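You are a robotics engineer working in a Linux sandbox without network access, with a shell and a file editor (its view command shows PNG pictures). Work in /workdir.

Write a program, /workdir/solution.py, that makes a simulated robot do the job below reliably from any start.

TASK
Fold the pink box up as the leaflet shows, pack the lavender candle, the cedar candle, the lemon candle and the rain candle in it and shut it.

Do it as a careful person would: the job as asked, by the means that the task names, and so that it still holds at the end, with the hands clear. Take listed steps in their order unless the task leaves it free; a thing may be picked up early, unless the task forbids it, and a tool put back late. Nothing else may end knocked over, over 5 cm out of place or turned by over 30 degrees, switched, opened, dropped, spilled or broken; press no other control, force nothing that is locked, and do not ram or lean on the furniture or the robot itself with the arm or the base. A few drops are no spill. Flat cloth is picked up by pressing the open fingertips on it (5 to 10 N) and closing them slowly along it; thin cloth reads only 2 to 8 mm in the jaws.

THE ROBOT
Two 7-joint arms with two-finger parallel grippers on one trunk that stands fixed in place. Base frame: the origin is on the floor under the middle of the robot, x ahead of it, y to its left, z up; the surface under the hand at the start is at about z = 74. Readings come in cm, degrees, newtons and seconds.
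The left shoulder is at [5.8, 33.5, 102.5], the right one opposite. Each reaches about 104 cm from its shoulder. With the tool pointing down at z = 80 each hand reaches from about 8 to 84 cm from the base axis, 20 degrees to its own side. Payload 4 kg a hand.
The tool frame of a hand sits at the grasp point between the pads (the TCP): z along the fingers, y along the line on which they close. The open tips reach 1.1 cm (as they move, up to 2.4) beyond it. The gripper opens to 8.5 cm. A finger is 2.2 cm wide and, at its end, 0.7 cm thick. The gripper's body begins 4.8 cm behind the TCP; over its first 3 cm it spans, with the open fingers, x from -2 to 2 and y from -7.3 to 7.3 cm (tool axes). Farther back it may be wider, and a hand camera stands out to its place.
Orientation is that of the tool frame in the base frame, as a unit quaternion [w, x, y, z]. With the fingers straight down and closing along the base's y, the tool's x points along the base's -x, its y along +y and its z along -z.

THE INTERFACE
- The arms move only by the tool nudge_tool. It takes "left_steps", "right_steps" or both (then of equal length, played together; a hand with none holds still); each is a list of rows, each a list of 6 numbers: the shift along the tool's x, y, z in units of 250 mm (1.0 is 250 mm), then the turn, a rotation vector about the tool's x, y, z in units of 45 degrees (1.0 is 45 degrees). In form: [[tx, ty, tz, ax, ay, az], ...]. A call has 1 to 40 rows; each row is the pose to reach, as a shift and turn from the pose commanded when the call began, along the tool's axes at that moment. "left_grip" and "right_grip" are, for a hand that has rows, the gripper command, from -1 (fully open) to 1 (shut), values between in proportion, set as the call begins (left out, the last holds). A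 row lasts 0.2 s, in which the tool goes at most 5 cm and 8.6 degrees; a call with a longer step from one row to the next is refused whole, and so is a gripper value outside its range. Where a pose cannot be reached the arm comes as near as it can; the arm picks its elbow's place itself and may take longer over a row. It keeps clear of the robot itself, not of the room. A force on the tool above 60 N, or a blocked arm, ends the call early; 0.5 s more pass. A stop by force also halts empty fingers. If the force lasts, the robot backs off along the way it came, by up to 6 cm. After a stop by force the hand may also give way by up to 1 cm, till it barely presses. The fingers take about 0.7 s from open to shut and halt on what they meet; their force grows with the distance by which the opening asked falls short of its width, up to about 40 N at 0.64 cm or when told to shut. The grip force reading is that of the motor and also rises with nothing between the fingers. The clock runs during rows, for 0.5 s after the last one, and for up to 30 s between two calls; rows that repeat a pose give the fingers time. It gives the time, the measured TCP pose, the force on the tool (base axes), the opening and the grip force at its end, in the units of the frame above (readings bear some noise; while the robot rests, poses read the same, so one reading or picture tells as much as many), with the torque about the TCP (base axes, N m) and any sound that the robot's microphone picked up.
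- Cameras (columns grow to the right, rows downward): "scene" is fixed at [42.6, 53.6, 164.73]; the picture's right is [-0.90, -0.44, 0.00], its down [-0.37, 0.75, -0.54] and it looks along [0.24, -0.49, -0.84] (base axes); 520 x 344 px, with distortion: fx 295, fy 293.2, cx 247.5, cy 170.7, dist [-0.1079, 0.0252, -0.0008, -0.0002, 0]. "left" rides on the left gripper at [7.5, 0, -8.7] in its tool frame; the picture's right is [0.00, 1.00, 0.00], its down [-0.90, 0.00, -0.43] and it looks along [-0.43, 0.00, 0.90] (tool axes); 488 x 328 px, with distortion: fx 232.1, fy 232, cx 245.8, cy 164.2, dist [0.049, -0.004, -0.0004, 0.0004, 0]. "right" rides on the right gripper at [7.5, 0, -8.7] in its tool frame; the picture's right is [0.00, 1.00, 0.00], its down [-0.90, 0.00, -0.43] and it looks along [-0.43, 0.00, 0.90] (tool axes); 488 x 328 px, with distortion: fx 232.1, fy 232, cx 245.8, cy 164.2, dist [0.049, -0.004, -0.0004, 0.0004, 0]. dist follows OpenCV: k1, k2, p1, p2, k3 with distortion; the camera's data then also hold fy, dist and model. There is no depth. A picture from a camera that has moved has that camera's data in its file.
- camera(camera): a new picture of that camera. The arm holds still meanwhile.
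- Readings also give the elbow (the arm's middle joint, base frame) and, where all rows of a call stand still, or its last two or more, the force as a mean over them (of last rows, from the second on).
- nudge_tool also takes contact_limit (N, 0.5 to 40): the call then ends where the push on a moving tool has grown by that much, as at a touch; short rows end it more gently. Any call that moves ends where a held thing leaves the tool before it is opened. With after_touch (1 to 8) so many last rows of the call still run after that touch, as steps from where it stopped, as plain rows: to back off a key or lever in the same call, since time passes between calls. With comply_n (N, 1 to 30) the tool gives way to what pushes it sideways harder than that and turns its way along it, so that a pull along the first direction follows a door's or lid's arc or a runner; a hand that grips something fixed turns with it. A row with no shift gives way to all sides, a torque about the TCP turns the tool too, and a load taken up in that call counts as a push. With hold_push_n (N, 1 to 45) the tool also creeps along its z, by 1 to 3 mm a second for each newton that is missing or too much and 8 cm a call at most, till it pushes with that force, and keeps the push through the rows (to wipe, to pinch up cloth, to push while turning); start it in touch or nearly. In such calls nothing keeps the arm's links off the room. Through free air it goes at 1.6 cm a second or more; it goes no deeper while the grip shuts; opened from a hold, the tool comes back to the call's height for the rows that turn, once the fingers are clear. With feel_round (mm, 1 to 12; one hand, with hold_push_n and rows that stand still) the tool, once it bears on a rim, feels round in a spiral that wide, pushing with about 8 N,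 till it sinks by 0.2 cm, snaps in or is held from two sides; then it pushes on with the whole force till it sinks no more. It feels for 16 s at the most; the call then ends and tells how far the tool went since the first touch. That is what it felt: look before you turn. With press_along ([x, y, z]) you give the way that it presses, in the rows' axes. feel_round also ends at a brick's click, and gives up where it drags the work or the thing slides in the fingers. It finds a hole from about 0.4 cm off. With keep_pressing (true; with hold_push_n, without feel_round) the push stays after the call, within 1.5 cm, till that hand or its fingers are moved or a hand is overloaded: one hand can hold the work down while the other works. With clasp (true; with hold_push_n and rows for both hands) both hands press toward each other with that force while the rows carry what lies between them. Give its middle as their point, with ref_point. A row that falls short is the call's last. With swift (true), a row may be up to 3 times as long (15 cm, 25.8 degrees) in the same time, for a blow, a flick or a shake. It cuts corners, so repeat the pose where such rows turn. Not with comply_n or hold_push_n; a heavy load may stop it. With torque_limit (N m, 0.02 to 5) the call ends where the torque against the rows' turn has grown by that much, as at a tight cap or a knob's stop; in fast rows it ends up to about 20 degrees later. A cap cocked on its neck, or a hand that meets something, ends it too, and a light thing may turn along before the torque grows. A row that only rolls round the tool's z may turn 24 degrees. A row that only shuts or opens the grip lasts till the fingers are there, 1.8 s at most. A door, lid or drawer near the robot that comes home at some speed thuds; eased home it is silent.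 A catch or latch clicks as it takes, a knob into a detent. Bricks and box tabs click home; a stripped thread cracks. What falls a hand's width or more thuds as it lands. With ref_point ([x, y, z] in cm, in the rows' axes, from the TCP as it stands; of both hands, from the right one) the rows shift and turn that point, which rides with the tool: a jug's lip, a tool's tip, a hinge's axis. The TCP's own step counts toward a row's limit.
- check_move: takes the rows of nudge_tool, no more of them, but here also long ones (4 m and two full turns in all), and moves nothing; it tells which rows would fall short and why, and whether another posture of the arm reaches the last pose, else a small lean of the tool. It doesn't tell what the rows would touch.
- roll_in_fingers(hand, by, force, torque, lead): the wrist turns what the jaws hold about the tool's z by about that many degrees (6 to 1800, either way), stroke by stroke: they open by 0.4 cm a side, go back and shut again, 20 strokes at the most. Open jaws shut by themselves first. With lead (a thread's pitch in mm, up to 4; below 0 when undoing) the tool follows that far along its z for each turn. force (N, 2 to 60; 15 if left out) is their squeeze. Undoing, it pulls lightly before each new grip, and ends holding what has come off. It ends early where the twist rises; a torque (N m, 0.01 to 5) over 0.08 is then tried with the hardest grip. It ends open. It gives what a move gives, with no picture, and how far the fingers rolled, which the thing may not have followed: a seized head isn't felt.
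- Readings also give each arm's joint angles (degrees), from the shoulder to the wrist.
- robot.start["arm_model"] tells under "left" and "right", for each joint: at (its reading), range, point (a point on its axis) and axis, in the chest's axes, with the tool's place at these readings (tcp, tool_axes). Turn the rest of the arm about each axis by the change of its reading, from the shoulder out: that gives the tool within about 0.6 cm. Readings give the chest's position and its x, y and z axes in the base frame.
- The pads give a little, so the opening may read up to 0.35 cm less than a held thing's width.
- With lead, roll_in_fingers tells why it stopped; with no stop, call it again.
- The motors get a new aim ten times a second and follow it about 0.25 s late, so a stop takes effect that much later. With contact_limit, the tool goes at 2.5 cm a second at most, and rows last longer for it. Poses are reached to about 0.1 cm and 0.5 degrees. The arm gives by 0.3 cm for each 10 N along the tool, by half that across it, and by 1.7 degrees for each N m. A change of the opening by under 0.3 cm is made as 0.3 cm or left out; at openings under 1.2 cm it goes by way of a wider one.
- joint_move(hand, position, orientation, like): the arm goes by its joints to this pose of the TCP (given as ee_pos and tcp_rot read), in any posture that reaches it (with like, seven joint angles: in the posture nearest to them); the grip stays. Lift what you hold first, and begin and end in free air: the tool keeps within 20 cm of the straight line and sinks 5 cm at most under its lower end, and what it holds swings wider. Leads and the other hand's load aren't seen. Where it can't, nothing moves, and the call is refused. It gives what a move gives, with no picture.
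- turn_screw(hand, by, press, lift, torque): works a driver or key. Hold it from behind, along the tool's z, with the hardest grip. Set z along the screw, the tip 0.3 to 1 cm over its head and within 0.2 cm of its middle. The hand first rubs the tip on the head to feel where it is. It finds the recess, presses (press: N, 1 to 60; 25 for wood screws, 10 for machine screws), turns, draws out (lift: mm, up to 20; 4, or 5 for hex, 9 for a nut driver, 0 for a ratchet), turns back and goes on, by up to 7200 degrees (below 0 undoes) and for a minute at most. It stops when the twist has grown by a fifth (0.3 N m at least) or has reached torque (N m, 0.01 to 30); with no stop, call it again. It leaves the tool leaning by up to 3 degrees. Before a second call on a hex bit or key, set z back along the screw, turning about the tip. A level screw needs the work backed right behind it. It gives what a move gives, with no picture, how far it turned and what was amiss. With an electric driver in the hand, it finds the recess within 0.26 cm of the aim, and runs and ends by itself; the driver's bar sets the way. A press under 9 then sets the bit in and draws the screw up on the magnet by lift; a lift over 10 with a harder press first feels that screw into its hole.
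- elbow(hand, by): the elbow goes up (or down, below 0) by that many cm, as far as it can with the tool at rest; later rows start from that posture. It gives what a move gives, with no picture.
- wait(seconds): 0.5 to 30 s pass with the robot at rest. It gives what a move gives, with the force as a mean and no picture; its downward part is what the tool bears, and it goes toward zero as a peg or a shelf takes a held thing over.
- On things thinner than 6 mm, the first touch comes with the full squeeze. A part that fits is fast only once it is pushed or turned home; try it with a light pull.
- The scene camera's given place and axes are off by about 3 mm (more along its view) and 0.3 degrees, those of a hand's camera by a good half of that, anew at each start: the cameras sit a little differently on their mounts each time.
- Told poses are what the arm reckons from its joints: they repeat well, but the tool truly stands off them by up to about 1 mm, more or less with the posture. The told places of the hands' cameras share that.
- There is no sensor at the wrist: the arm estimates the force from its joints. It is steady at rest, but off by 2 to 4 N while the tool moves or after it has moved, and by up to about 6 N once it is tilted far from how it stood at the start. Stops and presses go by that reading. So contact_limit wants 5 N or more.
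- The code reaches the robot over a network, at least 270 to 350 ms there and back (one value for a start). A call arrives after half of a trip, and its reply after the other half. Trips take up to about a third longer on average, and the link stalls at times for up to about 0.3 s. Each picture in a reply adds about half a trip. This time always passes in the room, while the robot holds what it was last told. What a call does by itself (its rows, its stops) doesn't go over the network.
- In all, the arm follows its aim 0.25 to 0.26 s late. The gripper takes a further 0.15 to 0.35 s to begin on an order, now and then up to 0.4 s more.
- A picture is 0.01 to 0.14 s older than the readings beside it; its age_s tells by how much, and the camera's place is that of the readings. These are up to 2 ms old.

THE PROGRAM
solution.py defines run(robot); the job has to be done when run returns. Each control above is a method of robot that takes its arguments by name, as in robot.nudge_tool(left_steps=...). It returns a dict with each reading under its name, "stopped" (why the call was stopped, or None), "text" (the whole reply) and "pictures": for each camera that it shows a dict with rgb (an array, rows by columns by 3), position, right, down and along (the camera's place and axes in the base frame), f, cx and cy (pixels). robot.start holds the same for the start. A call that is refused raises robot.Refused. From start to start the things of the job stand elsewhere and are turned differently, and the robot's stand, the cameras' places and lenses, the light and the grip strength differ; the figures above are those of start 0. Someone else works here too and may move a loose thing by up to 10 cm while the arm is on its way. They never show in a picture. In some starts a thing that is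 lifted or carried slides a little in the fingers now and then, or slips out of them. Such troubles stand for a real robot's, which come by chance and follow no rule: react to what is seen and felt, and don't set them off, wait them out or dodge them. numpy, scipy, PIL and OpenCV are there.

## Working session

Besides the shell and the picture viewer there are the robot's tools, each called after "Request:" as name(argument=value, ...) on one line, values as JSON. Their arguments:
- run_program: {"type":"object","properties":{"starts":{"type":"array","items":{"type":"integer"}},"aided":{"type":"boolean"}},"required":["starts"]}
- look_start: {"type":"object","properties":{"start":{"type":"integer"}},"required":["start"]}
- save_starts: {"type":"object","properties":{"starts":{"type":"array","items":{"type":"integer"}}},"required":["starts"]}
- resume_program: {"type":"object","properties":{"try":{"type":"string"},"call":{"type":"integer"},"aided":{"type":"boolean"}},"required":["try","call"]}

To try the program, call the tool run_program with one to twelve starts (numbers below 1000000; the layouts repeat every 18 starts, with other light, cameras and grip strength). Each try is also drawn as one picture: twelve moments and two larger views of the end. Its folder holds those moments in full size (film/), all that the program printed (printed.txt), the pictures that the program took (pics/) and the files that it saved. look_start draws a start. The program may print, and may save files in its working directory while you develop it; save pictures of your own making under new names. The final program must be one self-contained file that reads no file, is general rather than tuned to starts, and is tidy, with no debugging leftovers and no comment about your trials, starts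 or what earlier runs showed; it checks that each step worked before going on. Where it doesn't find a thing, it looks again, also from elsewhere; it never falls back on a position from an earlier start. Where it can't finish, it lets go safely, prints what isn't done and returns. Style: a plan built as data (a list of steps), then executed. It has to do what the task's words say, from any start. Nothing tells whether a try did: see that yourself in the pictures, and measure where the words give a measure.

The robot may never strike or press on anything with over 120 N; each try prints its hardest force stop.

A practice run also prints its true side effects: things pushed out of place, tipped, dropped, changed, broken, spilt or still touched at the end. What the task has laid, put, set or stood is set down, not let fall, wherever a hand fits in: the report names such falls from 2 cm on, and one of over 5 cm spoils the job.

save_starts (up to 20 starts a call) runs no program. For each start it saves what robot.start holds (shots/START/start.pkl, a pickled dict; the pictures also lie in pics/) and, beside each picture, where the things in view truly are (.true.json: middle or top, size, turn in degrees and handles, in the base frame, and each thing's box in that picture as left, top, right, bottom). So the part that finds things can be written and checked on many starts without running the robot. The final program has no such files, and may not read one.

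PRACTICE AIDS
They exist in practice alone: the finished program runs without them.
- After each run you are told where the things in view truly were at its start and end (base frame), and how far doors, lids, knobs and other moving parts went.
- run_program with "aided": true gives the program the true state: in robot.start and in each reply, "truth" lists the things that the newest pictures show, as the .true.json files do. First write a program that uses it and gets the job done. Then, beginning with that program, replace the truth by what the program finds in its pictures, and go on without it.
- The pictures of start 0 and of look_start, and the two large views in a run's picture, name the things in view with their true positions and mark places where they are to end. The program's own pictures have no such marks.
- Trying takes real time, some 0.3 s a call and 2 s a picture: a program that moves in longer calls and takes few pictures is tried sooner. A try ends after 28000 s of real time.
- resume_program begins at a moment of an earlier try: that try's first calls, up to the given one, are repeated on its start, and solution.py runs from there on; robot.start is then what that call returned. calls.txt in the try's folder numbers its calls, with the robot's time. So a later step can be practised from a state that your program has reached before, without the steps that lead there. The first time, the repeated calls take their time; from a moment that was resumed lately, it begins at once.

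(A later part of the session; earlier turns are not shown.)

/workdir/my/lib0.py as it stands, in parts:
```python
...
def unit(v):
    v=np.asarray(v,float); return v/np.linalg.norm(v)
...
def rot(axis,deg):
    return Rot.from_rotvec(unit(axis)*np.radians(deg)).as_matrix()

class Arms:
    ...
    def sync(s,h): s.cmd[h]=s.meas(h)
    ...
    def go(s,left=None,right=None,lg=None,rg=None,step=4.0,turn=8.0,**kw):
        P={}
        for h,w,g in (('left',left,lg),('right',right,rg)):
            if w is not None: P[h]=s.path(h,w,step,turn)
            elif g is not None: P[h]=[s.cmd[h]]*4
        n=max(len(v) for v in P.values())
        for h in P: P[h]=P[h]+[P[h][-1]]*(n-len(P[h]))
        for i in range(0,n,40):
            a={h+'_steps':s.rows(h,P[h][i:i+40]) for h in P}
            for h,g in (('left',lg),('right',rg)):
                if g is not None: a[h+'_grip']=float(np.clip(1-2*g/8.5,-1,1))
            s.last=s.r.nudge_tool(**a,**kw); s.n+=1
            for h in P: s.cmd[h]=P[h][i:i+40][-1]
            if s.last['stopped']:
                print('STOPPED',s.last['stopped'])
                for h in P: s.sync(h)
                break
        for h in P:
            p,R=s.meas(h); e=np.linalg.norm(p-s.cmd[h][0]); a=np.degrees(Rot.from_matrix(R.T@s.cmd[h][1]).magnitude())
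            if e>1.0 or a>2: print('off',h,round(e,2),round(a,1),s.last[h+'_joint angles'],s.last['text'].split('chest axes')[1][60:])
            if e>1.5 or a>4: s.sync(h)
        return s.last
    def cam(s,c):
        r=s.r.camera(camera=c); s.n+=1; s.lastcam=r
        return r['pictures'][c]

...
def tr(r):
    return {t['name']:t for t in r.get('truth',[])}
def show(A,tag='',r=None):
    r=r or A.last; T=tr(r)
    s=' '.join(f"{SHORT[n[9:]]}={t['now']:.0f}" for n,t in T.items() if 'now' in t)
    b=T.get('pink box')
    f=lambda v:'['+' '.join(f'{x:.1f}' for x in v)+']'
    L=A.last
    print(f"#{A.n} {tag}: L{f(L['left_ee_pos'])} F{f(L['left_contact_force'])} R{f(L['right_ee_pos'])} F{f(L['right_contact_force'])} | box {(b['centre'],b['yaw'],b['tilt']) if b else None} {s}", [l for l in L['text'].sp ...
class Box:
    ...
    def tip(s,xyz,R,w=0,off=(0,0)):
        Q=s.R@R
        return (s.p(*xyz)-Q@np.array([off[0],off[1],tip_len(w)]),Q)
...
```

Request:
run_program(starts=[0], aided=true)

```text
start 0: the program ran to its end; ended at 162 s after 43 calls; force stops 0; side effects: sampler is still touched; picture: runs/008_start0/film.png
truly, at the start (base frame, cm): pink box middle [66.9, 6.4, 74.1], turned -179.0 degrees; lavender candle middle [66.6, 41.9, 75.7], turned 0.0 degrees; pink box inside top [66.9, 6.3, 74.3], turned -179.0 degrees; cedar candle middle [58.1, 38.6, 75.7], turned -152.0 degrees; lemon candle middle [62.7, -34.8, 75.7], turned -153.0 degrees; rain candle middle [74.3, -32.1, 75.7], turned 71.0 degrees; pink box right lid wing middle [57.5, -15.9, 74.1], turned to 0.0 degrees (shut 90.0, open 0.0); pink box right front ear middle [56.1, 17.6, 74.1], turned to -0.0 degrees (shut 90.0, open 0.0); pink box right back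 ear middle [56.3, -4.8, 74.1], turned to 0.0 degrees (shut 90.0, open 0.0); pink box lid middle [67.2, -15.5, 74.1], turned to 0.0 degrees (shut 90.0, open 0.0); pink box lid flap middle [67.3, -25.7, 74.1], turned to 0.0 degrees (shut 90.0, open 0.0); pink box inner wall middle [66.7, 23.4, 74.1], turned to -0.0 degrees (shut 90.0, open 0.0); pink box back wall middle [67.0, -4.8, 74.1], turned to -0.0 degrees (shut 90.0, open 0.0); pink box wall top middle [66.8, 20.6, 74.1], turned to -0.0 degrees (shut 90.0, open 0.0); pink box front wall middle [66.8, 17.7, 74.1], turned to -0.0 degrees (shut 90.0, open 0.0); pink box right side middle [56.2, 6.3, 74.1], turned to -0.0 degrees (shut 90.0, open 0.0)
truly, at the end (base frame, cm): pink box middle [60.2, 6.2, 74.1], turned -177.0 degrees; lavender candle middle [66.6, 41.9, 75.7], turned 0.0 degrees; pink box inside top [60.2, 6.1, 74.3], turned -177.0 degrees; cedar candle middle [58.1, 38.6, 75.7], turned -152.0 degrees; lemon candle middle [62.7, -34.8, 75.7], turned -153.0 degrees; rain candle middle [74.3, -32.1, 75.7], turned 71.0 degrees; pink box front wall middle [59.7, 17.5, 74.2], turned to 0.0 degrees (shut 90.0, open 0.0); pink box right side middle [51.0, 5.8, 76.5], turned to 67.8 degrees (shut 90.0, open 0.0); pink box wall top middle [59.5, 20.4, 74.2], turned to -0.0 degrees (shut 90.0, open 0.0); pink box right back ear middle [51.6, -5.3, 76.5], turned to 0.0 degrees (shut 90.0, open 0.0); pink box left side middle [70.9, 6.7, 74.2], turned to 0.0 degrees (shut 90.0, open 0.0); pink box left front ear middle [70.3, 18.0, 74.2], turned to -0.0 degrees (shut 90.0, open 0.0); pink box right front ear middle [50.6, 17.1, 76.5], turned to -0.0 degrees (shut 90.0, open 0.0); pink box inner wall middle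 [59.4, 23.2, 74.2], turned to -0.0 degrees (shut 90.0, open 0.0); pink box back wall middle [60.7, -5.0, 74.1], turned to 0.0 degrees (shut 90.0, open 0.0); pink box left back ear middle [71.3, -4.4, 74.2], turned to 0.0 degrees (shut 90.0, open 0.0)
truly, parts that move: pink box right lid wing turns from 90 (shut) to 0 (open) degrees: 0 at the start, 0 to 0 on the way, 0 at the end; pink box right front ear turns from 90 (shut) to 0 (open) degrees: -0 at the start, -0 to -0 on the way, -0 at the end; pink box right back ear turns from 90 (shut) to 0 (open) degrees: 0 at the start, 0 to 0 on the way, 0 at the end; pink box lid turns from 90 (shut) to 0 (open) degrees: 0 at the start, 0 to 0 on the way, 0 at the end; pink box lid flap turns from 90 (shut) to 0 (open) degrees: 0 at the start, 0 to 0 on the way, 0 at the end; pink box inner wall turns from 90 (shut) to 0 (open) degrees: -0 at the start, -0 to -0 on the way, -0 at the end; pink box back wall turns from 90 (shut) to 0 (open) degrees: -0 at the start, -0 to -0 on the way, 0 at the end; pink box wall top turns from 90 (shut) to 0 (open) degrees: -0 at the start, -0 to -0 on the way, -0 at the end
=-0 BW=0 fBE=0 []
#21 released: L[61.1 11.6 76.6] F[-0.1 3.3 11.7] R[45.3 2.9 73.8] F[-2.8 1.1 -0.4] | box ([60.1, 6.3, 74.1], -178.0, 0) nS=29 FW=0 WT=-0 nBE=0 fS=0 fFE=0 IW=-0 nFE=-0 BW=0 fBE=0 []
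#21 10s: L[61.1 11.6 76.6] F[-0.2 3.4 11.9] R[45.3 2.8 73.9] F[-2.9 1.1 -0.4] | box ([60.1, 6.3, 74.1], -178.0, 0) nS=29 FW=0 WT=-0 nBE=0 fS=0 fFE=0 IW=-0 nFE=-0 BW=0 fBE=0 []
#22 push 90: L[61.1 11.6 76.6] F[0.2 3.0 11.7] R[49.2 3.0 79.9] F[-6.9 0.9 -1.2] | box ([60.2, 6.2, 74.1], -178.0, 0) nS=84 FW=0 WT=-0 nBE=0 fS=0 nFE=-0 fFE=0 IW=-0 BW=0 fBE=0 []
#22 1s: L[61.1 11.6 76.6] F[0.3 3.0 11.6] R[49.2 3.0 79.9] F[-6.7 0.9 -0.9] | box ([60.2, 6.2, 74.1], -178.0, 0) nS=85 FW=0 WT=-0 nBE=0 fS=0 nFE=-0 fFE=0 IW=-0 BW=0 fBE=0 []
#23 released: L[61.1 11.6 76.6] F[0.2 3.0 11.7] R[45.3 2.8 73.8] F[-1.7 1.4 0.6] | box ([60.2, 6.2, 74.1], -178.0, 0) nS=45 FW=0 WT=-0 nBE=0 fS=0 fFE=0 IW=-0 nFE=-0 BW=0 fBE=0 []
#23 10s: L[61.1 11.6 76.6] F[0.1 3.0 11.7] R[45.3 2.9 73.9] F[-1.7 1.3 0.9] | box ([60.2, 6.2, 74.1], -178.0, 0) nS=45 FW=0 WT=-0 nBE=0 fS=0 fFE=0 IW=-0 nFE=-0 BW=0 fBE=0 []
#24 push 110: L[61.1 11.6 76.6] F[0.0 3.2 11.8] R[50.8 3.1 79.8] F[-6.1 1.1 0.3] | box ([60.2, 6.2, 74.1], -177.0, 0) nS=104 FW=0 nBE=0 WT=-0 nFE=-0 fS=0 fFE=0 IW=-0 BW=0 fBE=0 []
#24 1s: L[61.1 11.6 76.6] F[0.1 3.1 11.6] R[50.8 3.1 79.8] F[-5.9 1.2 0.5] | box ([60.2, 6.2, 74.1], -177.0, 0) nS=104 FW=0 nBE=0 WT=-0 nFE=-0 fS=0 fFE=0 IW=-0 BW=0 fBE=0 []
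#25 released: L[61.1 11.6 76.6] F[0.1 3.0 11.5] R[45.3 2.9 73.9] F[-1.9 0.2 -0.8] | box ([60.2, 6.2, 74.1], -177.0, 0) nS=56 FW=0 WT=-0 nBE=0 fS=0 fFE=0 IW=-0 nFE=-0 BW=0 fBE=0 []
#25 10s: L[61.1 11.6 76.6] F[0.0 3.0 11.7] R[45.3 2.9 73.9] F[-2.1 0.0 -0.8] | box ([60.2, 6.2, 74.1], -177.0, 0) nS=56 FW=0 WT=-0 nBE=0 fS=0 fFE=0 IW=-0 nFE=-0 BW=0 fBE=0 []
#26 push 130: L[61.1 11.6 76.6] F[0.1 3.0 11.5] R[52.2 3.1 79.1] F[-5.4 2.6 1.5] | box ([60.2, 6.2, 74.1], -177.0, 0) nS=124 FW=0 nBE=0 WT=-0 nFE=-0 fS=0 fFE=0 IW=-0 BW=0 fBE=0 []
#26 1s: L[61.1 11.6 76.6] F[0.3 3.0 11.5] R[52.2 3.1 79.1] F[-5.1 2.8 1.5] | box ([60.2, 6.2, 74.1], -177.0, 0) nS=124 FW=0 nBE=0 WT=-0 nFE=-0 fS=0 fFE=-0 IW=-0 BW=0 fBE=0 []
#27 released: L[61.1 11.6 76.6] F[0.1 3.0 11.6] R[45.3 2.9 73.9] F[-2.6 1.8 0.7] | box ([60.2, 6.2, 74.1], -177.0, 0) FW=0 nS=68 WT=-0 nBE=0 fS=0 fFE=-0 nFE=-0 IW=-0 BW=0 fBE=0 []
#27 10s: L[61.1 11.6 76.6] F[0.1 3.1 11.6] R[45.3 2.9 73.9] F[-2.5 1.8 0.4] | box ([60.2, 6.2, 74.1], -177.0, 0) FW=0 nS=68 WT=-0 nBE=0 fS=0 fFE=-0 nFE=-0 IW=-0 BW=0 fBE=0 []
```

```bash
cd /workdir; cut -c1-200 $(ls -d runs/* | tail -1)/printed.txt | head -28
```

```text
#2 above: L[66.9 3.4 76.1] F[-0.1 0.5 0.2] R[40.0 -25.0 100.0] F[-0.6 1.2 0.1] | box ([66.9, 6.4, 74.1], -179.0, 0) BW=-0 nS=-0 fS=-0 nBE=0 fBE=0 FW=-0 WT=-0 nFE=-0 fFE=-0 LID=0 []
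STOPPED stopped in row 8 (left hand): the force on the tool changed by as much as was asked; the commanded pose now lies on the row's line, as far along as the tool got
#3 hold: L[67.0 3.4 75.4] F[-0.3 1.1 1.7] R[40.0 -25.0 100.0] F[-0.4 1.3 0.4] | box ([67.0, 6.4, 74.1], -179.0, 0) BW=-0 nS=0 fS=0 nBE=0 fBE=0 FW=0 WT=-0 nFE=0 fFE=0 LID=0 []
#4 hold: L[67.0 3.4 75.4] F[-1.1 1.3 4.2] R[40.0 -25.0 100.0] F[-0.5 1.4 0.3] | box ([67.0, 6.4, 74.1], -179.0, 0) BW=0 nS=0 fS=0 nBE=0 fBE=0 FW=0 WT=-0 nFE=0 fFE=0 LID=-0 []
#5 slid: L[57.5 3.5 75.4] F[2.8 1.3 4.9] R[40.0 -25.0 100.0] F[-0.5 1.4 0.3] | box ([59.9, 6.4, 74.1], -179.0, 0) BW=0 nS=0 nBE=0 fS=0 FW=0 fBE=0 nFE=0 WT=0 LID=0 fFE=0 []
#6 up: L[57.4 3.5 79.4] F[0.4 1.6 -1.7] R[40.0 -25.0 100.0] F[-0.4 1.3 0.3] | box ([59.8, 6.4, 74.2], -179.0, 0) BW=-0 nS=0 nBE=0 fS=0 FW=0 fBE=0 nFE=0 WT=0 LID=0 fFE=0 []
STOPPED stopped in row 5 (left hand): the force on the tool changed by as much as was asked; the commanded pose now lies on the row's line, as far along as the tool got
#9 hold: L[60.9 11.7 76.8] F[-0.9 2.9 1.2] R[40.0 -25.0 100.0] F[-0.5 1.0 0.5] | box ([59.8, 6.4, 74.1], -179.0, 0) FW=0 WT=0 fS=0 fFE=0 IW=-0 nS=0 nFE=0 BW=-0 fBE=0 nBE=0 []
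#10 hold: L[60.9 11.6 76.6] F[-4.9 5.0 13.3] R[40.0 -25.0 100.0] F[-0.5 1.0 0.5] | box ([59.8, 6.4, 74.1], -179.0, 0) FW=0 WT=0 fS=0 fFE=0 IW=-0 nS=0 nFE=0 BW=0 fBE=0 nBE=0 []
#11 below: L[60.9 11.6 76.6] F[-4.7 5.0 13.4] R[45.3 2.8 73.8] F[-2.6 0.4 -1.6] | box ([59.8, 6.4, 74.1], -179.0, 0) nS=0 FW=0 nBE=0 WT=-0 fS=0 fFE=0 IW=-0 nFE=0 BW=0 fBE=0 []
#14 push 10: L[61.0 11.6 76.6] F[-2.8 4.0 12.7] R[45.1 3.0 76.0] F[-3.2 0.3 -6.1] | box ([60.0, 6.3, 74.1], -178.0, 0) nS=16 FW=0 WT=-0 nBE=0 fS=0 fFE=0 IW=-0 nFE=0 BW=0 fBE=0 []
#14 1s: L[61.0 11.6 76.6] F[-2.7 4.0 12.7] R[45.1 3.0 76.0] F[-3.1 0.8 -5.7] | box ([60.0, 6.3, 74.1], -178.0, 0) nS=16 FW=0 WT=-0 nBE=0 fS=0 fFE=0 IW=-0 nFE=0 BW=0 fBE=0 []
#15 released: L[61.1 11.6 76.6] F[-1.7 4.3 12.6] R[45.3 2.9 73.9] F[-2.3 1.5 -0.7] | box ([60.0, 6.3, 74.1], -178.0, 0) nS=4 FW=0 nBE=0 WT=-0 fS=0 fFE=0 IW=-0 nFE=0 BW=0 fBE=0 []
#15 10s: L[61.1 11.6 76.6] F[-1.6 4.1 12.2] R[45.3 2.8 73.9] F[-2.2 1.6 -0.4] | box ([60.0, 6.3, 74.1], -178.0, 0) nS=4 FW=0 nBE=0 WT=-0 fS=0 fFE=0 IW=-0 nFE=0 BW=0 fBE=0 []
#16 push 20: L[61.1 11.6 76.6] F[-1.2 3.5 12.0] R[45.2 2.9 76.7] F[-4.5 0.3 -4.8] | box ([60.0, 6.3, 74.2], -178.0, 0) nS=22 FW=0 WT=-0 nBE=0 fS=0 fFE=0 IW=-0 nFE=0 BW=-0 fBE=0 []
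#16 1s: L[61.1 11.6 76.6] F[-1.2 3.7 12.1] R[45.2 2.9 76.7] F[-4.4 -0.5 -4.5] | box ([60.0, 6.3, 74.2], -178.0, 0) nS=23 FW=0 WT=-0 nBE=0 fS=0 fFE=0 IW=-0 nFE=0 BW=-0 fBE=0 []
#17 released: L[61.1 11.6 76.6] F[-1.1 3.5 12.1] R[45.4 2.9 73.9] F[-1.5 2.0 -0.6] | box ([60.0, 6.3, 74.1], -178.0, 0) nS=9 FW=0 nBE=0 WT=-0 fS=0 fFE=0 IW=-0 nFE=0 BW=0 fBE=0 []
#17 10s: L[61.1 11.6 76.6] F[-0.9 3.7 12.0] R[45.3 2.9 73.9] F[-1.9 1.0 -1.1] | box ([60.0, 6.3, 74.1], -178.0, 0) nS=9 FW=0 WT=-0 nBE=0 fS=0 fFE=0 IW=-0 nFE=0 BW=0 fBE=0 []
#18 push 40: L[61.1 11.6 76.6] F[-0.7 3.4 12.0] R[46.0 3.0 78.1] F[-3.8 -0.2 -4.3] | box ([60.1, 6.3, 74.2], -178.0, 0) nS=40 FW=0 WT=-0 nBE=0 fS=0 fFE=0 IW=-0 nFE=0 BW=-0 fBE=0 []
#18 1s: L[61.1 11.6 76.6] F[-0.7 3.5 12.0] R[46.0 3.0 78.1] F[-3.5 -0.3 -4.0] | box ([60.1, 6.3, 74.2], -178.0, 0) nS=41 FW=0 WT=-0 nBE=0 fS=0 fFE=0 IW=-0 nFE=0 BW=-0 fBE=0 []
#19 released: L[61.1 11.6 76.6] F[-0.6 3.5 11.9] R[45.2 2.9 73.9] F[-2.6 1.5 -0.1] | box ([60.1, 6.3, 74.1], -178.0, 0) nS=19 FW=0 WT=-0 nBE=0 fS=0 fFE=0 IW=-0 nFE=0 BW=0 fBE=0 []
#19 10s: L[61.1 11.6 76.6] F[-0.6 3.6 12.0] R[45.3 2.9 73.9] F[-2.5 1.6 -0.3] | box ([60.1, 6.3, 74.1], -178.0, 0) nS=19 FW=0 WT=-0 nBE=0 fS=0 fFE=0 IW=-0 nFE=-0 BW=0 fBE=0 []
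#20 push 60: L[61.1 11.6 76.6] F[-0.2 3.3 11.8] R[47.1 3.0 79.1] F[-5.0 1.2 -3.7] | box ([60.1, 6.3, 74.1], -178.0, 0) nS=57 FW=0 WT=-0 nBE=0 fS=0 fFE=0 IW=-0 nFE=-0 BW=0 fBE=0 []
#20 1s: L[61.1 11.6 76.6] F[-0.2 3.3 11.8] R[47.1 2.9 79.1] F[-4.5 1.2 -3.7] | box ([60.1, 6.3, 74.1], -178.0, 0) nS=58 FW=0 WT=-0 nBE=0 fS=0 fFE=0 IW=-0 nFE=-0 BW=0 fBE=0 []
#21 released: L[61.1 11.6 76.6] F[-0.1 3.3 11.7] R[45.3 2.9 73.8] F[-2.8 1.1 -0.4] | box ([60.1, 6.3, 74.1], -178.0, 0) nS=29 FW=0 WT=-0 nBE=0 fS=0 fFE=0 IW=-0 nFE=-0 BW=0 fBE=0 []
#21 10s: L[61.1 11.6 76.6] F[-0.2 3.4 11.9] R[45.3 2.8 73.9] F[-2.9 1.1 -0.4] | box ([60.1, 6.3, 74.1], -178.0, 0) nS=29 FW=0 WT=-0 nBE=0 fS=0 fFE=0 IW=-0 nFE=-0 BW=0 fBE=0 []
#22 push 90: L[61.1 11.6 76.6] F[0.2 3.0 11.7] R[49.2 3.0 79.9] F[-6.9 0.9 -1.2] | box ([60.2, 6.2, 74.1], -178.0, 0) nS=84 FW=0 WT=-0 nBE=0 fS=0 nFE=-0 fFE=0 IW=-0 BW=0 fBE=0 []
#22 1s: L[61.1 11.6 76.6] F[0.3 3.0 11.6] R[49.2 3.0 79.9] F[-6.7 0.9 -0.9] | box ([60.2, 6.2, 74.1], -178.0, 0) nS=85 FW=0 WT=-0 nBE=0 fS=0 nFE=-0 fFE=0 IW=-0 BW=0 fBE=0 []
```

```bash
cd /workdir; cat >> my/lib0.py <<'E'
D2=rot(Z,180)@D
def true_box(r):
    T=tr(r); b=T['pink box']; yaw=b['yaw']+180; c=np.array(b['centre'][:2])
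    loc={'pink box back wall':(0,-8.65),'pink box front wall':(0,8.65),'pink box right side':(-8.15,0),'pink box left side':(8.15,0)}
    P=[(np.zeros(2),c)]+[(np.array(v),np.array(T[n]['pivot'][:2])) for n,v in loc.items() if n in T]
    if len(P)>=3:
        a=np.array([p[0] for p in P]); w=np.array([p[1] for p in P]); am=a.mean(0); wm=w.mean(0); a=a-am; w=w-wm
        yaw=np.degrees(np.arctan2((a[:,0]*w[:,1]-a[:,1]*w[:,0]).sum(),(a*w).sum())); c=wm-rot(Z,yaw)[:2,:2]@am
    return Box(c,yaw)
def flip(A):
    p=A.cmd['right'][0]; q=A.cmd['left'][0]
    A.go(right=[(p,rot(Z,a)@D) for a in (-90,-180)],left=[(q,rot(Z,a)@D) for a in (90,180)],lg=0,rg=0)
def hold(A,h,B,xy,R,depth=0.8,w=0,above=7):
    A.go(**{h:[B.tip((*xy,above),R,w),B.tip((*xy,1.2),R,w)]})
    A.go(**{h:[B.tip((*xy,-0.5),R,w)]},step=0.2,contact_limit=8)
    p,Q=A.cmd[h]
    A.go(**{h:[(p-[0,0,depth],Q)]},step=0.3); show(A,'hold')
def up(A,h,dz=8):
    p,Q=A.cmd[h]; A.go(**{h:[(p+[0,0,dz],Q)]})
E
sed -i "s/print('STOPPED',s.last\['stopped'\])/print('STOPPED',s.last['stopped'][:75]) if 'contact_limit' not in kw else None/" my/lib0.py
cat > my/e4.py <<'E'
def run(robot):
    A=Arms(robot); flip(A)
    A.go(right=[([40,-25,100],D2)],lg=8.5)
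    for depth,step in ((0.0,0.5),(0.1,0.5),(0.4,0.5),(1.0,0.5),(0.2,2.0),(0.2,0.15)):
        B=true_box(A.last)
        hold(A,'left',B,(0,-4),D2,depth,8.5,3)
        p,R=A.cmd['left']
        A.go(left=[(p-[3,0,0],R)],step=step); show(A,f'slid {depth} {step}')
        up(A,'left',3)
        if B.o[0]<59: break
    B=true_box(A.last)
    RL=rot(X,-30)@D2
    up(A,'left',3); A.go(lg=0)
    hold(A,'left',B,(10.5,3),RL,0.9)
    R=rot(X,10)@rot(Y,-40)@D2
    A.go(right=[B.tip((-18,-5,8),R),B.tip((-18,-5,-2),R),B.tip((-12.5,-5,-2),R)]); show(A,'below')
    def arc(hx,sg,r,a,y,R,off):
        t=np.radians(a); d=np.array([sg*np.cos(t),0,np.sin(t)]); n=np.array([-sg*np.sin(t),0,np.cos(t)])
        return B.tip(np.array([hx,y,0.13])+r*d-0.15*n,R,0,off)
    path=[arc(8.15,-1,19.5,a,-5,R,(0.9,0)) for a in range(0,56,5)]
    A.go(right=path[:5],step=1.5); show(A,'tip 20')
    A.go(right=path[5:],step=1.5); show(A,'tip 55'); A.cam('scene')
    A.go(right=path[::-1]+[B.tip((-12.5,-5,-2),R)],step=1.5); show(A,'down')
    up(A,'left',8); show(A,'free')
    B=true_box(A.last)
    hold(A,'left',B,(3,4.5),rot(X,-35)@D2,0.9)
    path=[arc(-8.15,-1,4.2,a,-3,rot(X,15)@rot(Y,-40+max(0,a-90)*0.3)@D2,(0.9,0)) for a in range(0,171,10)]
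    A.go(right=path[:13],step=0.7); show(A,'120')
    for i in range(13,18):
        A.go(right=[path[i]],step=0.4); show(A,f'{i*10}')
    A.cam('scene')
    A.go(right=path[:4:-1]+[B.tip((-15,-3,4),R)],step=1); show(A,'released')
    A.last=robot.wait(seconds=10); show(A,'10s')
E
cat my/lib0.py my/e4.py > solution.py
```

```text
(no output)
```

Request:
run_program(starts=[0], aided=true)

```text
start 0: the program ran to its end; ended at 123 s after 55 calls; force stops 0; side effects: sampler is still touched; picture: runs/009_start0/film.png
truly, at the start (base frame, cm): pink box middle [66.9, 6.4, 74.1], turned -179.0 degrees; lavender candle middle [66.6, 41.9, 75.7], turned 0.0 degrees; pink box inside top [66.9, 6.3, 74.3], turned -179.0 degrees; cedar candle middle [58.1, 38.6, 75.7], turned -152.0 degrees; lemon candle middle [62.7, -34.8, 75.7], turned -153.0 degrees; rain candle middle [74.3, -32.1, 75.7], turned 71.0 degrees; pink box right lid wing middle [57.5, -15.9, 74.1], turned to 0.0 degrees (shut 90.0, open 0.0); pink box right front ear middle [56.1, 17.6, 74.1], turned to -0.0 degrees (shut 90.0, open 0.0); pink box right back ear middle [56.3, -4.8, 74.1], turned to 0.0 degrees (shut 90.0, open 0.0); pink box lid middle [67.2, -15.5, 74.1], turned to 0.0 degrees (shut 90.0, open 0.0); pink box lid flap middle [67.3, -25.7, 74.1], turned to 0.0 degrees (shut 90.0, open 0.0); pink box inner wall middle [66.7, 23.4, 74.1], turned to -0.0 degrees (shut 90.0, open 0.0); pink box back wall middle [67.0, -4.8, 74.1], turned to -0.0 degrees (shut 90.0, open 0.0); pink box wall top middle [66.8, 20.6, 74.1], turned to -0.0 degrees (shut 90.0, open 0.0); pink box front wall middle [66.8, 17.7, 74.1], turned to -0.0 degrees (shut 90.0, open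 0.0); pink box right side middle [56.2, 6.3, 74.1], turned to -0.0 degrees (shut 90.0, open 0.0)
truly, at the end (base frame, cm): pink box middle [56.0, 5.8, 74.1], turned -173.0 degrees; lavender candle middle [66.6, 41.9, 75.7], turned 0.0 degrees; pink box inside top [56.0, 5.6, 74.3], turned -173.0 degrees; cedar candle middle [58.1, 38.6, 75.7], turned -152.0 degrees; lemon candle middle [62.7, -34.8, 75.7], turned -153.0 degrees; rain candle middle [74.3, -32.1, 75.7], turned 71.0 degrees; pink box front wall middle [54.5, 16.9, 74.2], turned to 0.3 degrees (shut 90.0, open 0.0); pink box wall top middle [54.2, 19.8, 74.2], turned to -0.0 degrees (shut 90.0, open 0.0); pink box left front ear middle [65.0, 18.3, 75.0], turned to 1.3 degrees (shut 90.0, open 0.0); pink box right side middle [47.7, 4.7, 76.7], turned to 85.7 degrees (shut 90.0, open 0.0); pink box left side middle [66.5, 7.1, 74.9], turned to 17.7 degrees (shut 90.0, open 0.0); pink box right back ear middle [47.6, -6.2, 76.6], turned to -32.2 degrees (shut 90.0, open 0.0); pink box inner wall middle [53.8, 22.6, 74.2], turned to -0.0 degrees (shut 90.0, open 0.0); pink box right front ear middle [44.8, 15.2, 76.6], turned to -32.2 degrees (shut 90.0, open 0.0); pink box back wall middle [57.4, -5.4, 74.1], turned to 0.0 degrees (shut 90.0, open 0.0); pink box left back ear middle [67.9, -4.0, 74.9], turned to 0.0 degrees (shut 90.0, open 0.0)
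truly, parts that move: pink box right lid wing turns from 90 (shut) to 0 (open) degrees: 0 at the start, 0 to 0 on the way, 0 at the end; pink box right front ear turns from 90 (shut) to 0 (open) degrees: -0 at the start, -57.3 to -0 on the way, -32.2 at the end; pink box right back ear turns from 90 (shut) to 0 (open) degrees: 0 at the start, -57.3 to 0 on the way, -32.2 at the end; pink box lid turns from 90 (shut) to 0 (open) degrees: 0 at the start, 0 to 0 on the way, 0 at the end; pink box lid flap turns from 90 (shut) to 0 (open) degrees: 0 at the start, 0 to 0 on the way, 0 at the end; pink box inner wall turns from 90 (shut) to 0 (open) degrees: -0 at the start, -0 to -0 on the way, -0 at the end; pink box back wall turns from 90 (shut) to 0 (open) degrees: -0 at the start, -0.2 to 12 on the way, 0 at the end; pink box wall top turns from 90 (shut) to 0 (open) degrees: -0 at the start, -0 to -0 on the way, -0 at the end
] | box ([55.6, 6.1, 74.3], -176.0, 1) fS=1 nS=0 nBE=0 fFE=0 FW=0 WT=0 fBE=0 BW=0 IW=-0 nFE=0 []
#39 tip 20: L[65.8 11.1 76.5] F[-2.0 3.3 12.5] R[43.3 0.1 81.9] F[-2.6 1.6 -2.0] | box ([56.2, 6.1, 77.2], -176.0, 22) fS=21 nS=4 nBE=0 fFE=0 FW=1 WT=0 BW=6 fBE=0 IW=-0 nFE=0 []
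#40 tip 55: L[65.9 11.1 76.7] F[-1.6 3.2 14.9] R[50.3 0.6 91.3] F[-3.5 1.3 -1.9] | box ([59.0, 6.4, 81.0], -177.0, 52) fS=51 nS=5 nBE=0 fFE=2 FW=2 WT=0 BW=12 IW=-0 fBE=0 nFE=0 []
#42 down: L[65.8 11.0 76.5] F[-1.1 2.6 11.4] R[41.7 -0.1 73.8] F[-1.7 0.7 0.4] | box ([56.0, 5.9, 76.0], -175.0, 13) fS=13 fFE=1 nS=1 nBE=0 FW=2 WT=0 fBE=0 IW=-0 BW=3 nFE=0 []
#43 free: L[65.7 11.1 83.6] F[-1.1 2.2 -3.0] R[41.7 -0.1 73.9] F[-1.9 0.9 0.0] | box ([55.6, 5.9, 74.2], -174.0, 0) nS=2 nBE=-0 fS=18 fFE=1 FW=0 BW=-0 nFE=-0 WT=-0 fBE=0 nW=0 []
#46 hold: L[57.9 12.0 76.4] F[-4.3 6.2 13.8] R[41.7 -0.1 73.9] F[-2.3 0.9 0.3] | box ([55.6, 5.8, 74.1], -174.0, 0) nS=1 FW=0 nBE=-0 WT=-0 fFE=1 fS=18 IW=-0 nFE=-0 BW=0 nW=0 []
#47 120: L[58.1 12.0 76.4] F[-0.9 3.8 13.4] R[47.6 1.6 79.7] F[-6.7 1.5 0.1] | box ([56.0, 5.8, 74.1], -173.0, 0) nS=112 FW=0 nBE=-0 WT=-0 fFE=1 fS=18 nFE=-0 IW=-0 BW=0 fBE=0 []
#48 130: L[58.1 12.0 76.4] F[-0.8 3.8 13.3] R[48.4 1.7 79.4] F[-5.8 0.2 0.7] | box ([56.0, 5.8, 74.1], -173.0, 0) nS=123 FW=0 nBE=-0 WT=-0 fFE=1 fS=18 nFE=-0 IW=-0 BW=0 fBE=0 []
#49 140: L[58.1 12.0 76.4] F[-0.9 3.7 13.3] R[49.1 1.8 79.0] F[-2.9 0.7 2.4] | box ([56.0, 5.8, 74.1], -173.0, 0) nS=134 FW=0 nBE=-0 WT=-0 fFE=1 fS=18 nFE=-0 IW=-0 BW=0 fBE=0 []
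#50 150: L[58.1 12.0 76.4] F[-0.6 3.6 13.0] R[49.5 1.8 78.8] F[-6.8 -0.5 8.8] | box ([56.0, 5.8, 74.1], -173.0, 0) nS=139 FW=0 nBE=-7 WT=-0 fFE=1 fS=18 nFE=-7 IW=-0 BW=0 fBE=0 []
#51 160: L[58.1 12.0 76.4] F[-0.4 3.6 12.9] R[49.9 1.8 78.5] F[-10.2 -2.8 12.8] | box ([56.0, 5.8, 74.1], -173.0, 0) nS=145 FW=0 nBE=-22 WT=-0 fFE=1 fS=18 nFE=-22 BW=0 IW=-0 fBE=0 []
off right 1.19 1.1 [0.0, 61.2, -60.5, 105.1, 87.6, 41.8, -99.8] , 1.0]]
#52 170: L[58.1 12.0 76.4] F[-0.4 3.8 13.0] R[50.2 1.9 78.2] F[-10.5 -4.1 17.0] | box ([56.0, 5.8, 74.1], -173.0, 0) nS=152 FW=0 nBE=-44 WT=-0 fFE=1 fS=18 nFE=-44 BW=0 IW=-0 fBE=0 []
#54 released: L[58.1 12.0 76.4] F[-0.7 3.9 13.4] R[39.4 0.6 79.9] F[-2.3 0.1 0.3] | box ([56.0, 5.8, 74.1], -173.0, 0) FW=0 WT=-0 fFE=1 nS=86 fS=18 nBE=-32 IW=-0 nFE=-32 BW=0 fBE=0 []
#54 10s: L[58.1 12.0 76.4] F[-0.9 3.8 13.4] R[39.4 0.6 79.9] F[-2.6 -0.4 0.2] | box ([56.0, 5.8, 74.1], -173.0, 0) FW=0 WT=-0 fFE=1 nS=86 fS=18 nBE=-32 IW=-0 nFE=-32 BW=0 fBE=0 []
```

```bash
cd /workdir; cut -c1-200 $(ls -d runs/* | tail -1)/printed.txt | head -18
```

```text
#5 hold: L[66.9 2.4 75.4] F[-0.1 1.1 1.9] R[40.0 -25.0 100.0] F[-0.6 1.5 0.0] | box ([66.9, 6.4, 74.1], -179.0, 0) BW=0 nS=0 fS=0 nBE=0 fBE=0 FW=0 LID=-0 WT=-0 nFE=0 fFE=0 []
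#6 slid 0.0 0.5: L[63.9 2.4 75.4] F[1.9 0.9 0.0] R[40.0 -25.0 100.0] F[-0.7 1.6 -0.1] | box ([66.6, 6.5, 74.2], -179.0, 0) BW=-0 nS=0 nBE=0 fS=0 fBE=0 FW=0 nFE=0 LID=0 WT=-0 nW=0 []
#10 hold: L[66.7 2.5 75.4] F[-0.4 0.8 2.5] R[40.0 -25.0 100.0] F[-0.6 1.1 0.3] | box ([66.6, 6.5, 74.1], -179.0, 0) BW=0 fS=0 nS=0 fBE=0 nBE=0 FW=0 LID=-0 WT=-0 fFE=0 nFE=0 []
#11 slid 0.1 0.5: L[63.7 2.5 75.4] F[2.7 0.6 3.3] R[40.0 -25.0 100.0] F[-0.5 1.1 0.3] | box ([64.7, 6.4, 74.1], -178.0, 0) BW=-0 nS=0 nBE=0 fS=0 fBE=0 FW=0 nFE=0 WT=-0 LID=-0 fFE=0 []
#15 hold: L[64.8 2.5 75.4] F[-1.1 0.4 7.2] R[40.0 -25.0 100.0] F[-0.5 1.3 0.3] | box ([64.8, 6.4, 74.1], -178.0, 0) BW=0 nS=0 fS=0 nBE=0 fBE=0 FW=0 LID=-0 WT=-0 nFE=0 fFE=0 []
#16 slid 0.4 0.5: L[62.0 2.4 75.4] F[3.6 0.5 5.8] R[40.0 -25.0 100.0] F[-0.6 1.4 0.4] | box ([62.3, 6.4, 74.1], -177.0, 0) BW=-0 nS=0 fS=0 nBE=0 fBE=0 FW=0 WT=-0 LID=0 nFE=0 fFE=0 []
#20 hold: L[62.4 2.3 75.4] F[-5.2 3.7 15.4] R[40.0 -25.0 100.0] F[-0.4 1.5 0.3] | box ([62.3, 6.3, 74.1], -177.0, 0) BW=0 nS=0 fS=0 nBE=0 fBE=0 FW=0 LID=-0 WT=-0 nFE=0 fFE=0 []
off left 1.05 0.8 [29.4, 58.5, -0.7, 66.9, 1.2, 53.5, -33.2] 
#21 slid 1.0 0.5: L[59.9 2.2 75.3] F[5.3 1.1 9.5] R[40.0 -25.0 100.0] F[-0.4 1.5 0.3] | box ([59.9, 6.2, 74.1], -177.0, 0) BW=0 nS=0 fS=0 nBE=0 fBE=0 FW=0 LID=-0 WT=-0 nFE=0 fFE=0 []
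STOPPED stopped in row 1 (left hand): the held thing left the tool; the commanded p
#25 hold: L[60.0 2.2 75.4] F[-0.2 0.3 4.7] R[40.0 -25.0 100.0] F[-0.5 2.0 0.4] | box ([59.7, 6.2, 74.1], -177.0, 0) BW=0 fS=0 nS=0 fBE=0 nBE=0 FW=0 LID=-0 WT=-0 fFE=0 nFE=0 []
#26 slid 0.2 2.0: L[57.0 2.2 75.4] F[2.9 1.3 2.4] R[40.0 -25.0 100.0] F[-0.5 2.1 0.3] | box ([57.9, 6.2, 74.1], -176.0, 0) BW=0 nS=0 nBE=0 fS=0 fBE=0 FW=0 nFE=0 LID=-0 WT=0 fFE=0 []
#30 hold: L[58.1 2.2 75.4] F[-1.4 1.3 5.3] R[40.0 -25.0 100.0] F[-0.2 2.4 0.3] | box ([57.9, 6.2, 74.1], -176.0, 0) BW=0 nS=0 fS=0 nBE=0 fBE=0 FW=0 LID=-0 WT=0 nFE=0 fFE=0 []
#31 slid 0.2 0.15: L[55.3 2.2 75.4] F[4.0 1.4 4.4] R[40.0 -25.0 100.0] F[-0.2 2.4 0.3] | box ([55.5, 6.1, 74.1], -176.0, 0) BW=0 nS=0 fS=0 nBE=0 fBE=0 FW=0 WT=0 LID=-0 nFE=0 fFE=0 []
#37 hold: L[65.7 11.1 76.5] F[-4.7 4.6 13.0] R[40.0 -25.0 100.0] F[-1.0 2.4 -0.8] | box ([55.5, 6.2, 74.2], -176.0, 0) fS=-0 fFE=0 FW=0 WT=0 fBE=0 IW=0 BW=-0 nS=0 nFE=0 nBE=0 []
#38 below: L[65.7 11.1 76.5] F[-3.6 3.7 13.0] R[41.7 -0.1 73.9] F[-3.5 1.1 -0.3] | box ([55.6, 6.1, 74.3], -176.0, 1) fS=1 nS=0 nBE=0 fFE=0 FW=0 WT=0 fBE=0 BW=0 IW=-0 nFE=0 []
#39 tip 20: L[65.8 11.1 76.5] F[-2.0 3.3 12.5] R[43.3 0.1 81.9] F[-2.6 1.6 -2.0] | box ([56.2, 6.1, 77.2], -176.0, 22) fS=21 nS=4 nBE=0 fFE=0 FW=1 WT=0 BW=6 fBE=0 IW=-0 nFE=0 []
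#40 tip 55: L[65.9 11.1 76.7] F[-1.6 3.2 14.9] R[50.3 0.6 91.3] F[-3.5 1.3 -1.9] | box ([59.0, 6.4, 81.0], -177.0, 52) fS=51 nS=5 nBE=0 fFE=2 FW=2 WT=0 BW=12 IW=-0 fBE=0 nFE=0 []
```

```bash
cd /workdir; python3 - <<'E'
s=open('my/lib0.py').read()
s=s.replace("""            if s.last['stopped']:
""","""            if s.last['stopped'] and 'held thing' in s.last['stopped'] and not kw.get('_again'):
                print('held-thing stop; going on')
                for h in P: s.sync(h)
                return s.go(**{h:[P[h][-1]] for h in P},step=step,turn=turn,**kw)
            if s.last['stopped']:
""")
s+='''
def wait(A,t):
    A.last=A.r.wait(seconds=t); A.n+=1
def lean(toward,deg,R=None):
    """tool whose wrist leans toward the given level direction"""
    return rot(np.cross(Z,toward),deg)@(D2 if R is None else R)
def fold_pose(B,h,d0,L,a,R,s=1.2,w=0,zmin=None):
    d0=np.asarray(d0,float); t=np.radians(a); d=d0*np.cos(t)+Z*np.sin(t); n=-d0*np.sin(t)+Z*np.cos(t)
    ax=np.cross(d0,Z); tz=R[:,2]-ax*(R[:,2]@ax); tz=unit(tz)
    edge_first=tz@n<0
    c=np.asarray(h,float)+L*d-0.13*n+s*(tz if edge_first else -d)
    f=unit(np.cross(ax,tz)); f=f if f@(n-d)>0 else -f
    m=f if edge_first else n
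    rr=0.3; k=R.T@m
    off=np.abs(k[0])*(1.1-rr)+np.abs(k[1])*(0.72-rr)
    lead=np.abs((R.T@f)[0])*(1.1-rr)+np.abs((R.T@f)[1])*(0.72-rr)
    tip=c-f*lead-m*rr+tz*rr
    if zmin is not None: tip[2]=max(tip[2],zmin)
    return B.tip(tip,R,w)
'''
open('my/lib0.py','w').write(s)
E
cat > my/e5.py <<'E'
EDGE=48.55
def s_slide(A):
    flip(A)
    A.go(right=[([40,-25,100],D2)],lg=8.5)
    for i in range(4):
        B=true_box(A.last); G=Box([EDGE+5.2,B.o[1]],0)
        yaw=np.degrees(np.arctan2(B.R[1,0],B.R[0,0])); print('box',B.o,yaw)
        if abs(B.o[0]-G.o[0])<0.4 and abs(yaw)<1.5: break
        hold(A,'left',B,(1,-5.5),D2,0.3,8.5,3)
        p,R=A.cmd['left']; q,Q=G.tip((1,-5.5,0),D2,8.5); q[2]=p[2]; q+=0.3*unit(q-p)
        A.go(left=[(q,Q)],step=0.5,turn=1); show(A,f'slid')
        up(A,'left',3)
    up(A,'left',4); A.go(lg=0)
RN=rot(X,12)@rot(Y,-40)@D2
def s_tip(A):
    B=true_box(A.last)
    hold(A,'left',B,(10.6,2),lean(Y,25,lean(X,5)),0.9)
    A.go(right=[B.tip((-18,-5,8),RN),B.tip((-18,-5,-2),RN),B.tip((-13.5,-5,-2),RN)]); show(A,'below')
    path=[fold_pose(B,(8.15,-5,0.13),-X,21.45,a,RN,1.8) for a in range(0,66,5)]
    A.go(right=path,step=1.5); show(A,'tip'); A.cam('scene');A.cam('right')
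    A.go(right=path[::-1]+[B.tip((-13.5,-5,-2),RN)],step=1.5); show(A,'down')
    up(A,'left',8); show(A,'free')
def s_near(A):
    B=true_box(A.last)
    hold(A,'left',B,(2.5,4.5),lean(Y,30),0.9)
    B=true_box(A.last)
    path=[fold_pose(B,(-8.15,-3,0.13),-X,5.15,a,rot(X,12)@rot(Y,-40+max(0,a-80)*0.3)@D2) for a in list(range(0,131,10))+[134,138]]
    A.go(right=[B.tip((-16,-3,-2),RN)]+path[:13],step=0.7); show(A,'120')
    for i in range(13,16):
        A.go(right=[path[i]],step=0.4); show(A,f'{i}')
    wait(A,10); show(A,'held')
    A.go(right=path[:6:-1]+[B.tip((-13,-3,5),RN),B.tip((-13,-6,12),RN)],step=1.5); show(A,'released')
    up(A,'left',10)
def s_far(A):
    B=true_box(A.last)
    RF=lean(Y,20,lean(X,5))
    A.go(left=[B.tip((15.2,4,8),RF)],right=[B.tip((-2,-4.5,12),lean(-Y,30))])
    hold(A,'right',B,(-2,-4.5),lean(-Y,30),0.9)
    B=true_box(A.last)
    path=[fold_pose(B,(8.05,3,0.13),X,5.15,a,RF,zmin=0.4) for a in list(range(10,131,10))+[134,138]]
    A.go(left=[B.tip((15.2,3,0.5),RF)]); show(A,'beside')
    for i in range(5):
        A.go(left=[path[i]],step=0.5); show(A,f'{i*10+10}')
    A.go(left=path[5:12],step=0.7); show(A,'120')
    for i in range(12,15):
        A.go(left=[path[i]],step=0.4); show(A,f'{i}')
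    A.go(left=path[:5:-1]+[B.tip((12,3,9),RF)],step=1.5); show(A,'released')
    A.cam('scene'); A.cam('left')
def run(robot):
    A=Arms(robot)
    for f in STAGES:
        f(A); print('== end of',f.__name__,'call',A.n)
STAGES=[s_slide,s_tip,s_near,s_far]
E
cat my/lib0.py my/e5.py > solution.py
cat > my/last.sh <<'E'
R=$(ls -d /workdir/runs/* | tail -1); echo $R; sed -e 's/=-0/=0/g' -e 's/ [A-Za-z]*=0\b//g' -e 's/\[\]$//' $R/printed.txt | cut -c1-${1:-220}
E
cat > my/pics.py <<'E'
import sys,glob,os
from PIL import Image
R=sorted(glob.glob('/workdir/runs/*'))[-1] if len(sys.argv)<2 or sys.argv[1]=='-' else glob.glob('/workdir/runs/'+sys.argv[1]+'*')[0]
fs=[f for f in sorted(glob.glob(R+'/pics/*.png')) if not os.path.basename(f).startswith('000')]
if len(sys.argv)>2: fs=eval('fs['+sys.argv[2]+']')
sc=float(sys.argv[3]) if len(sys.argv)>3 else 1
from PIL import ImageDraw
w,h=int(520*sc),int(344*sc); n=max(1,1600//w)
W=Image.new('RGB',(w*min(n,len(fs)),h*((len(fs)+n-1)//n)))
for i,f in enumerate(fs):
    im=Image.open(f); im=im.resize((int(im.width*sc),int(im.height*sc)),Image.LANCZOS); ImageDraw.Draw(im).text((3,3),os.path.basename(f),fill=(255,255,0)); W.paste(im,(i%n*w,i//n*h))
W.save('/workdir/my/z.png'); print(R,len(fs))
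E
```

```text
(no output)
```

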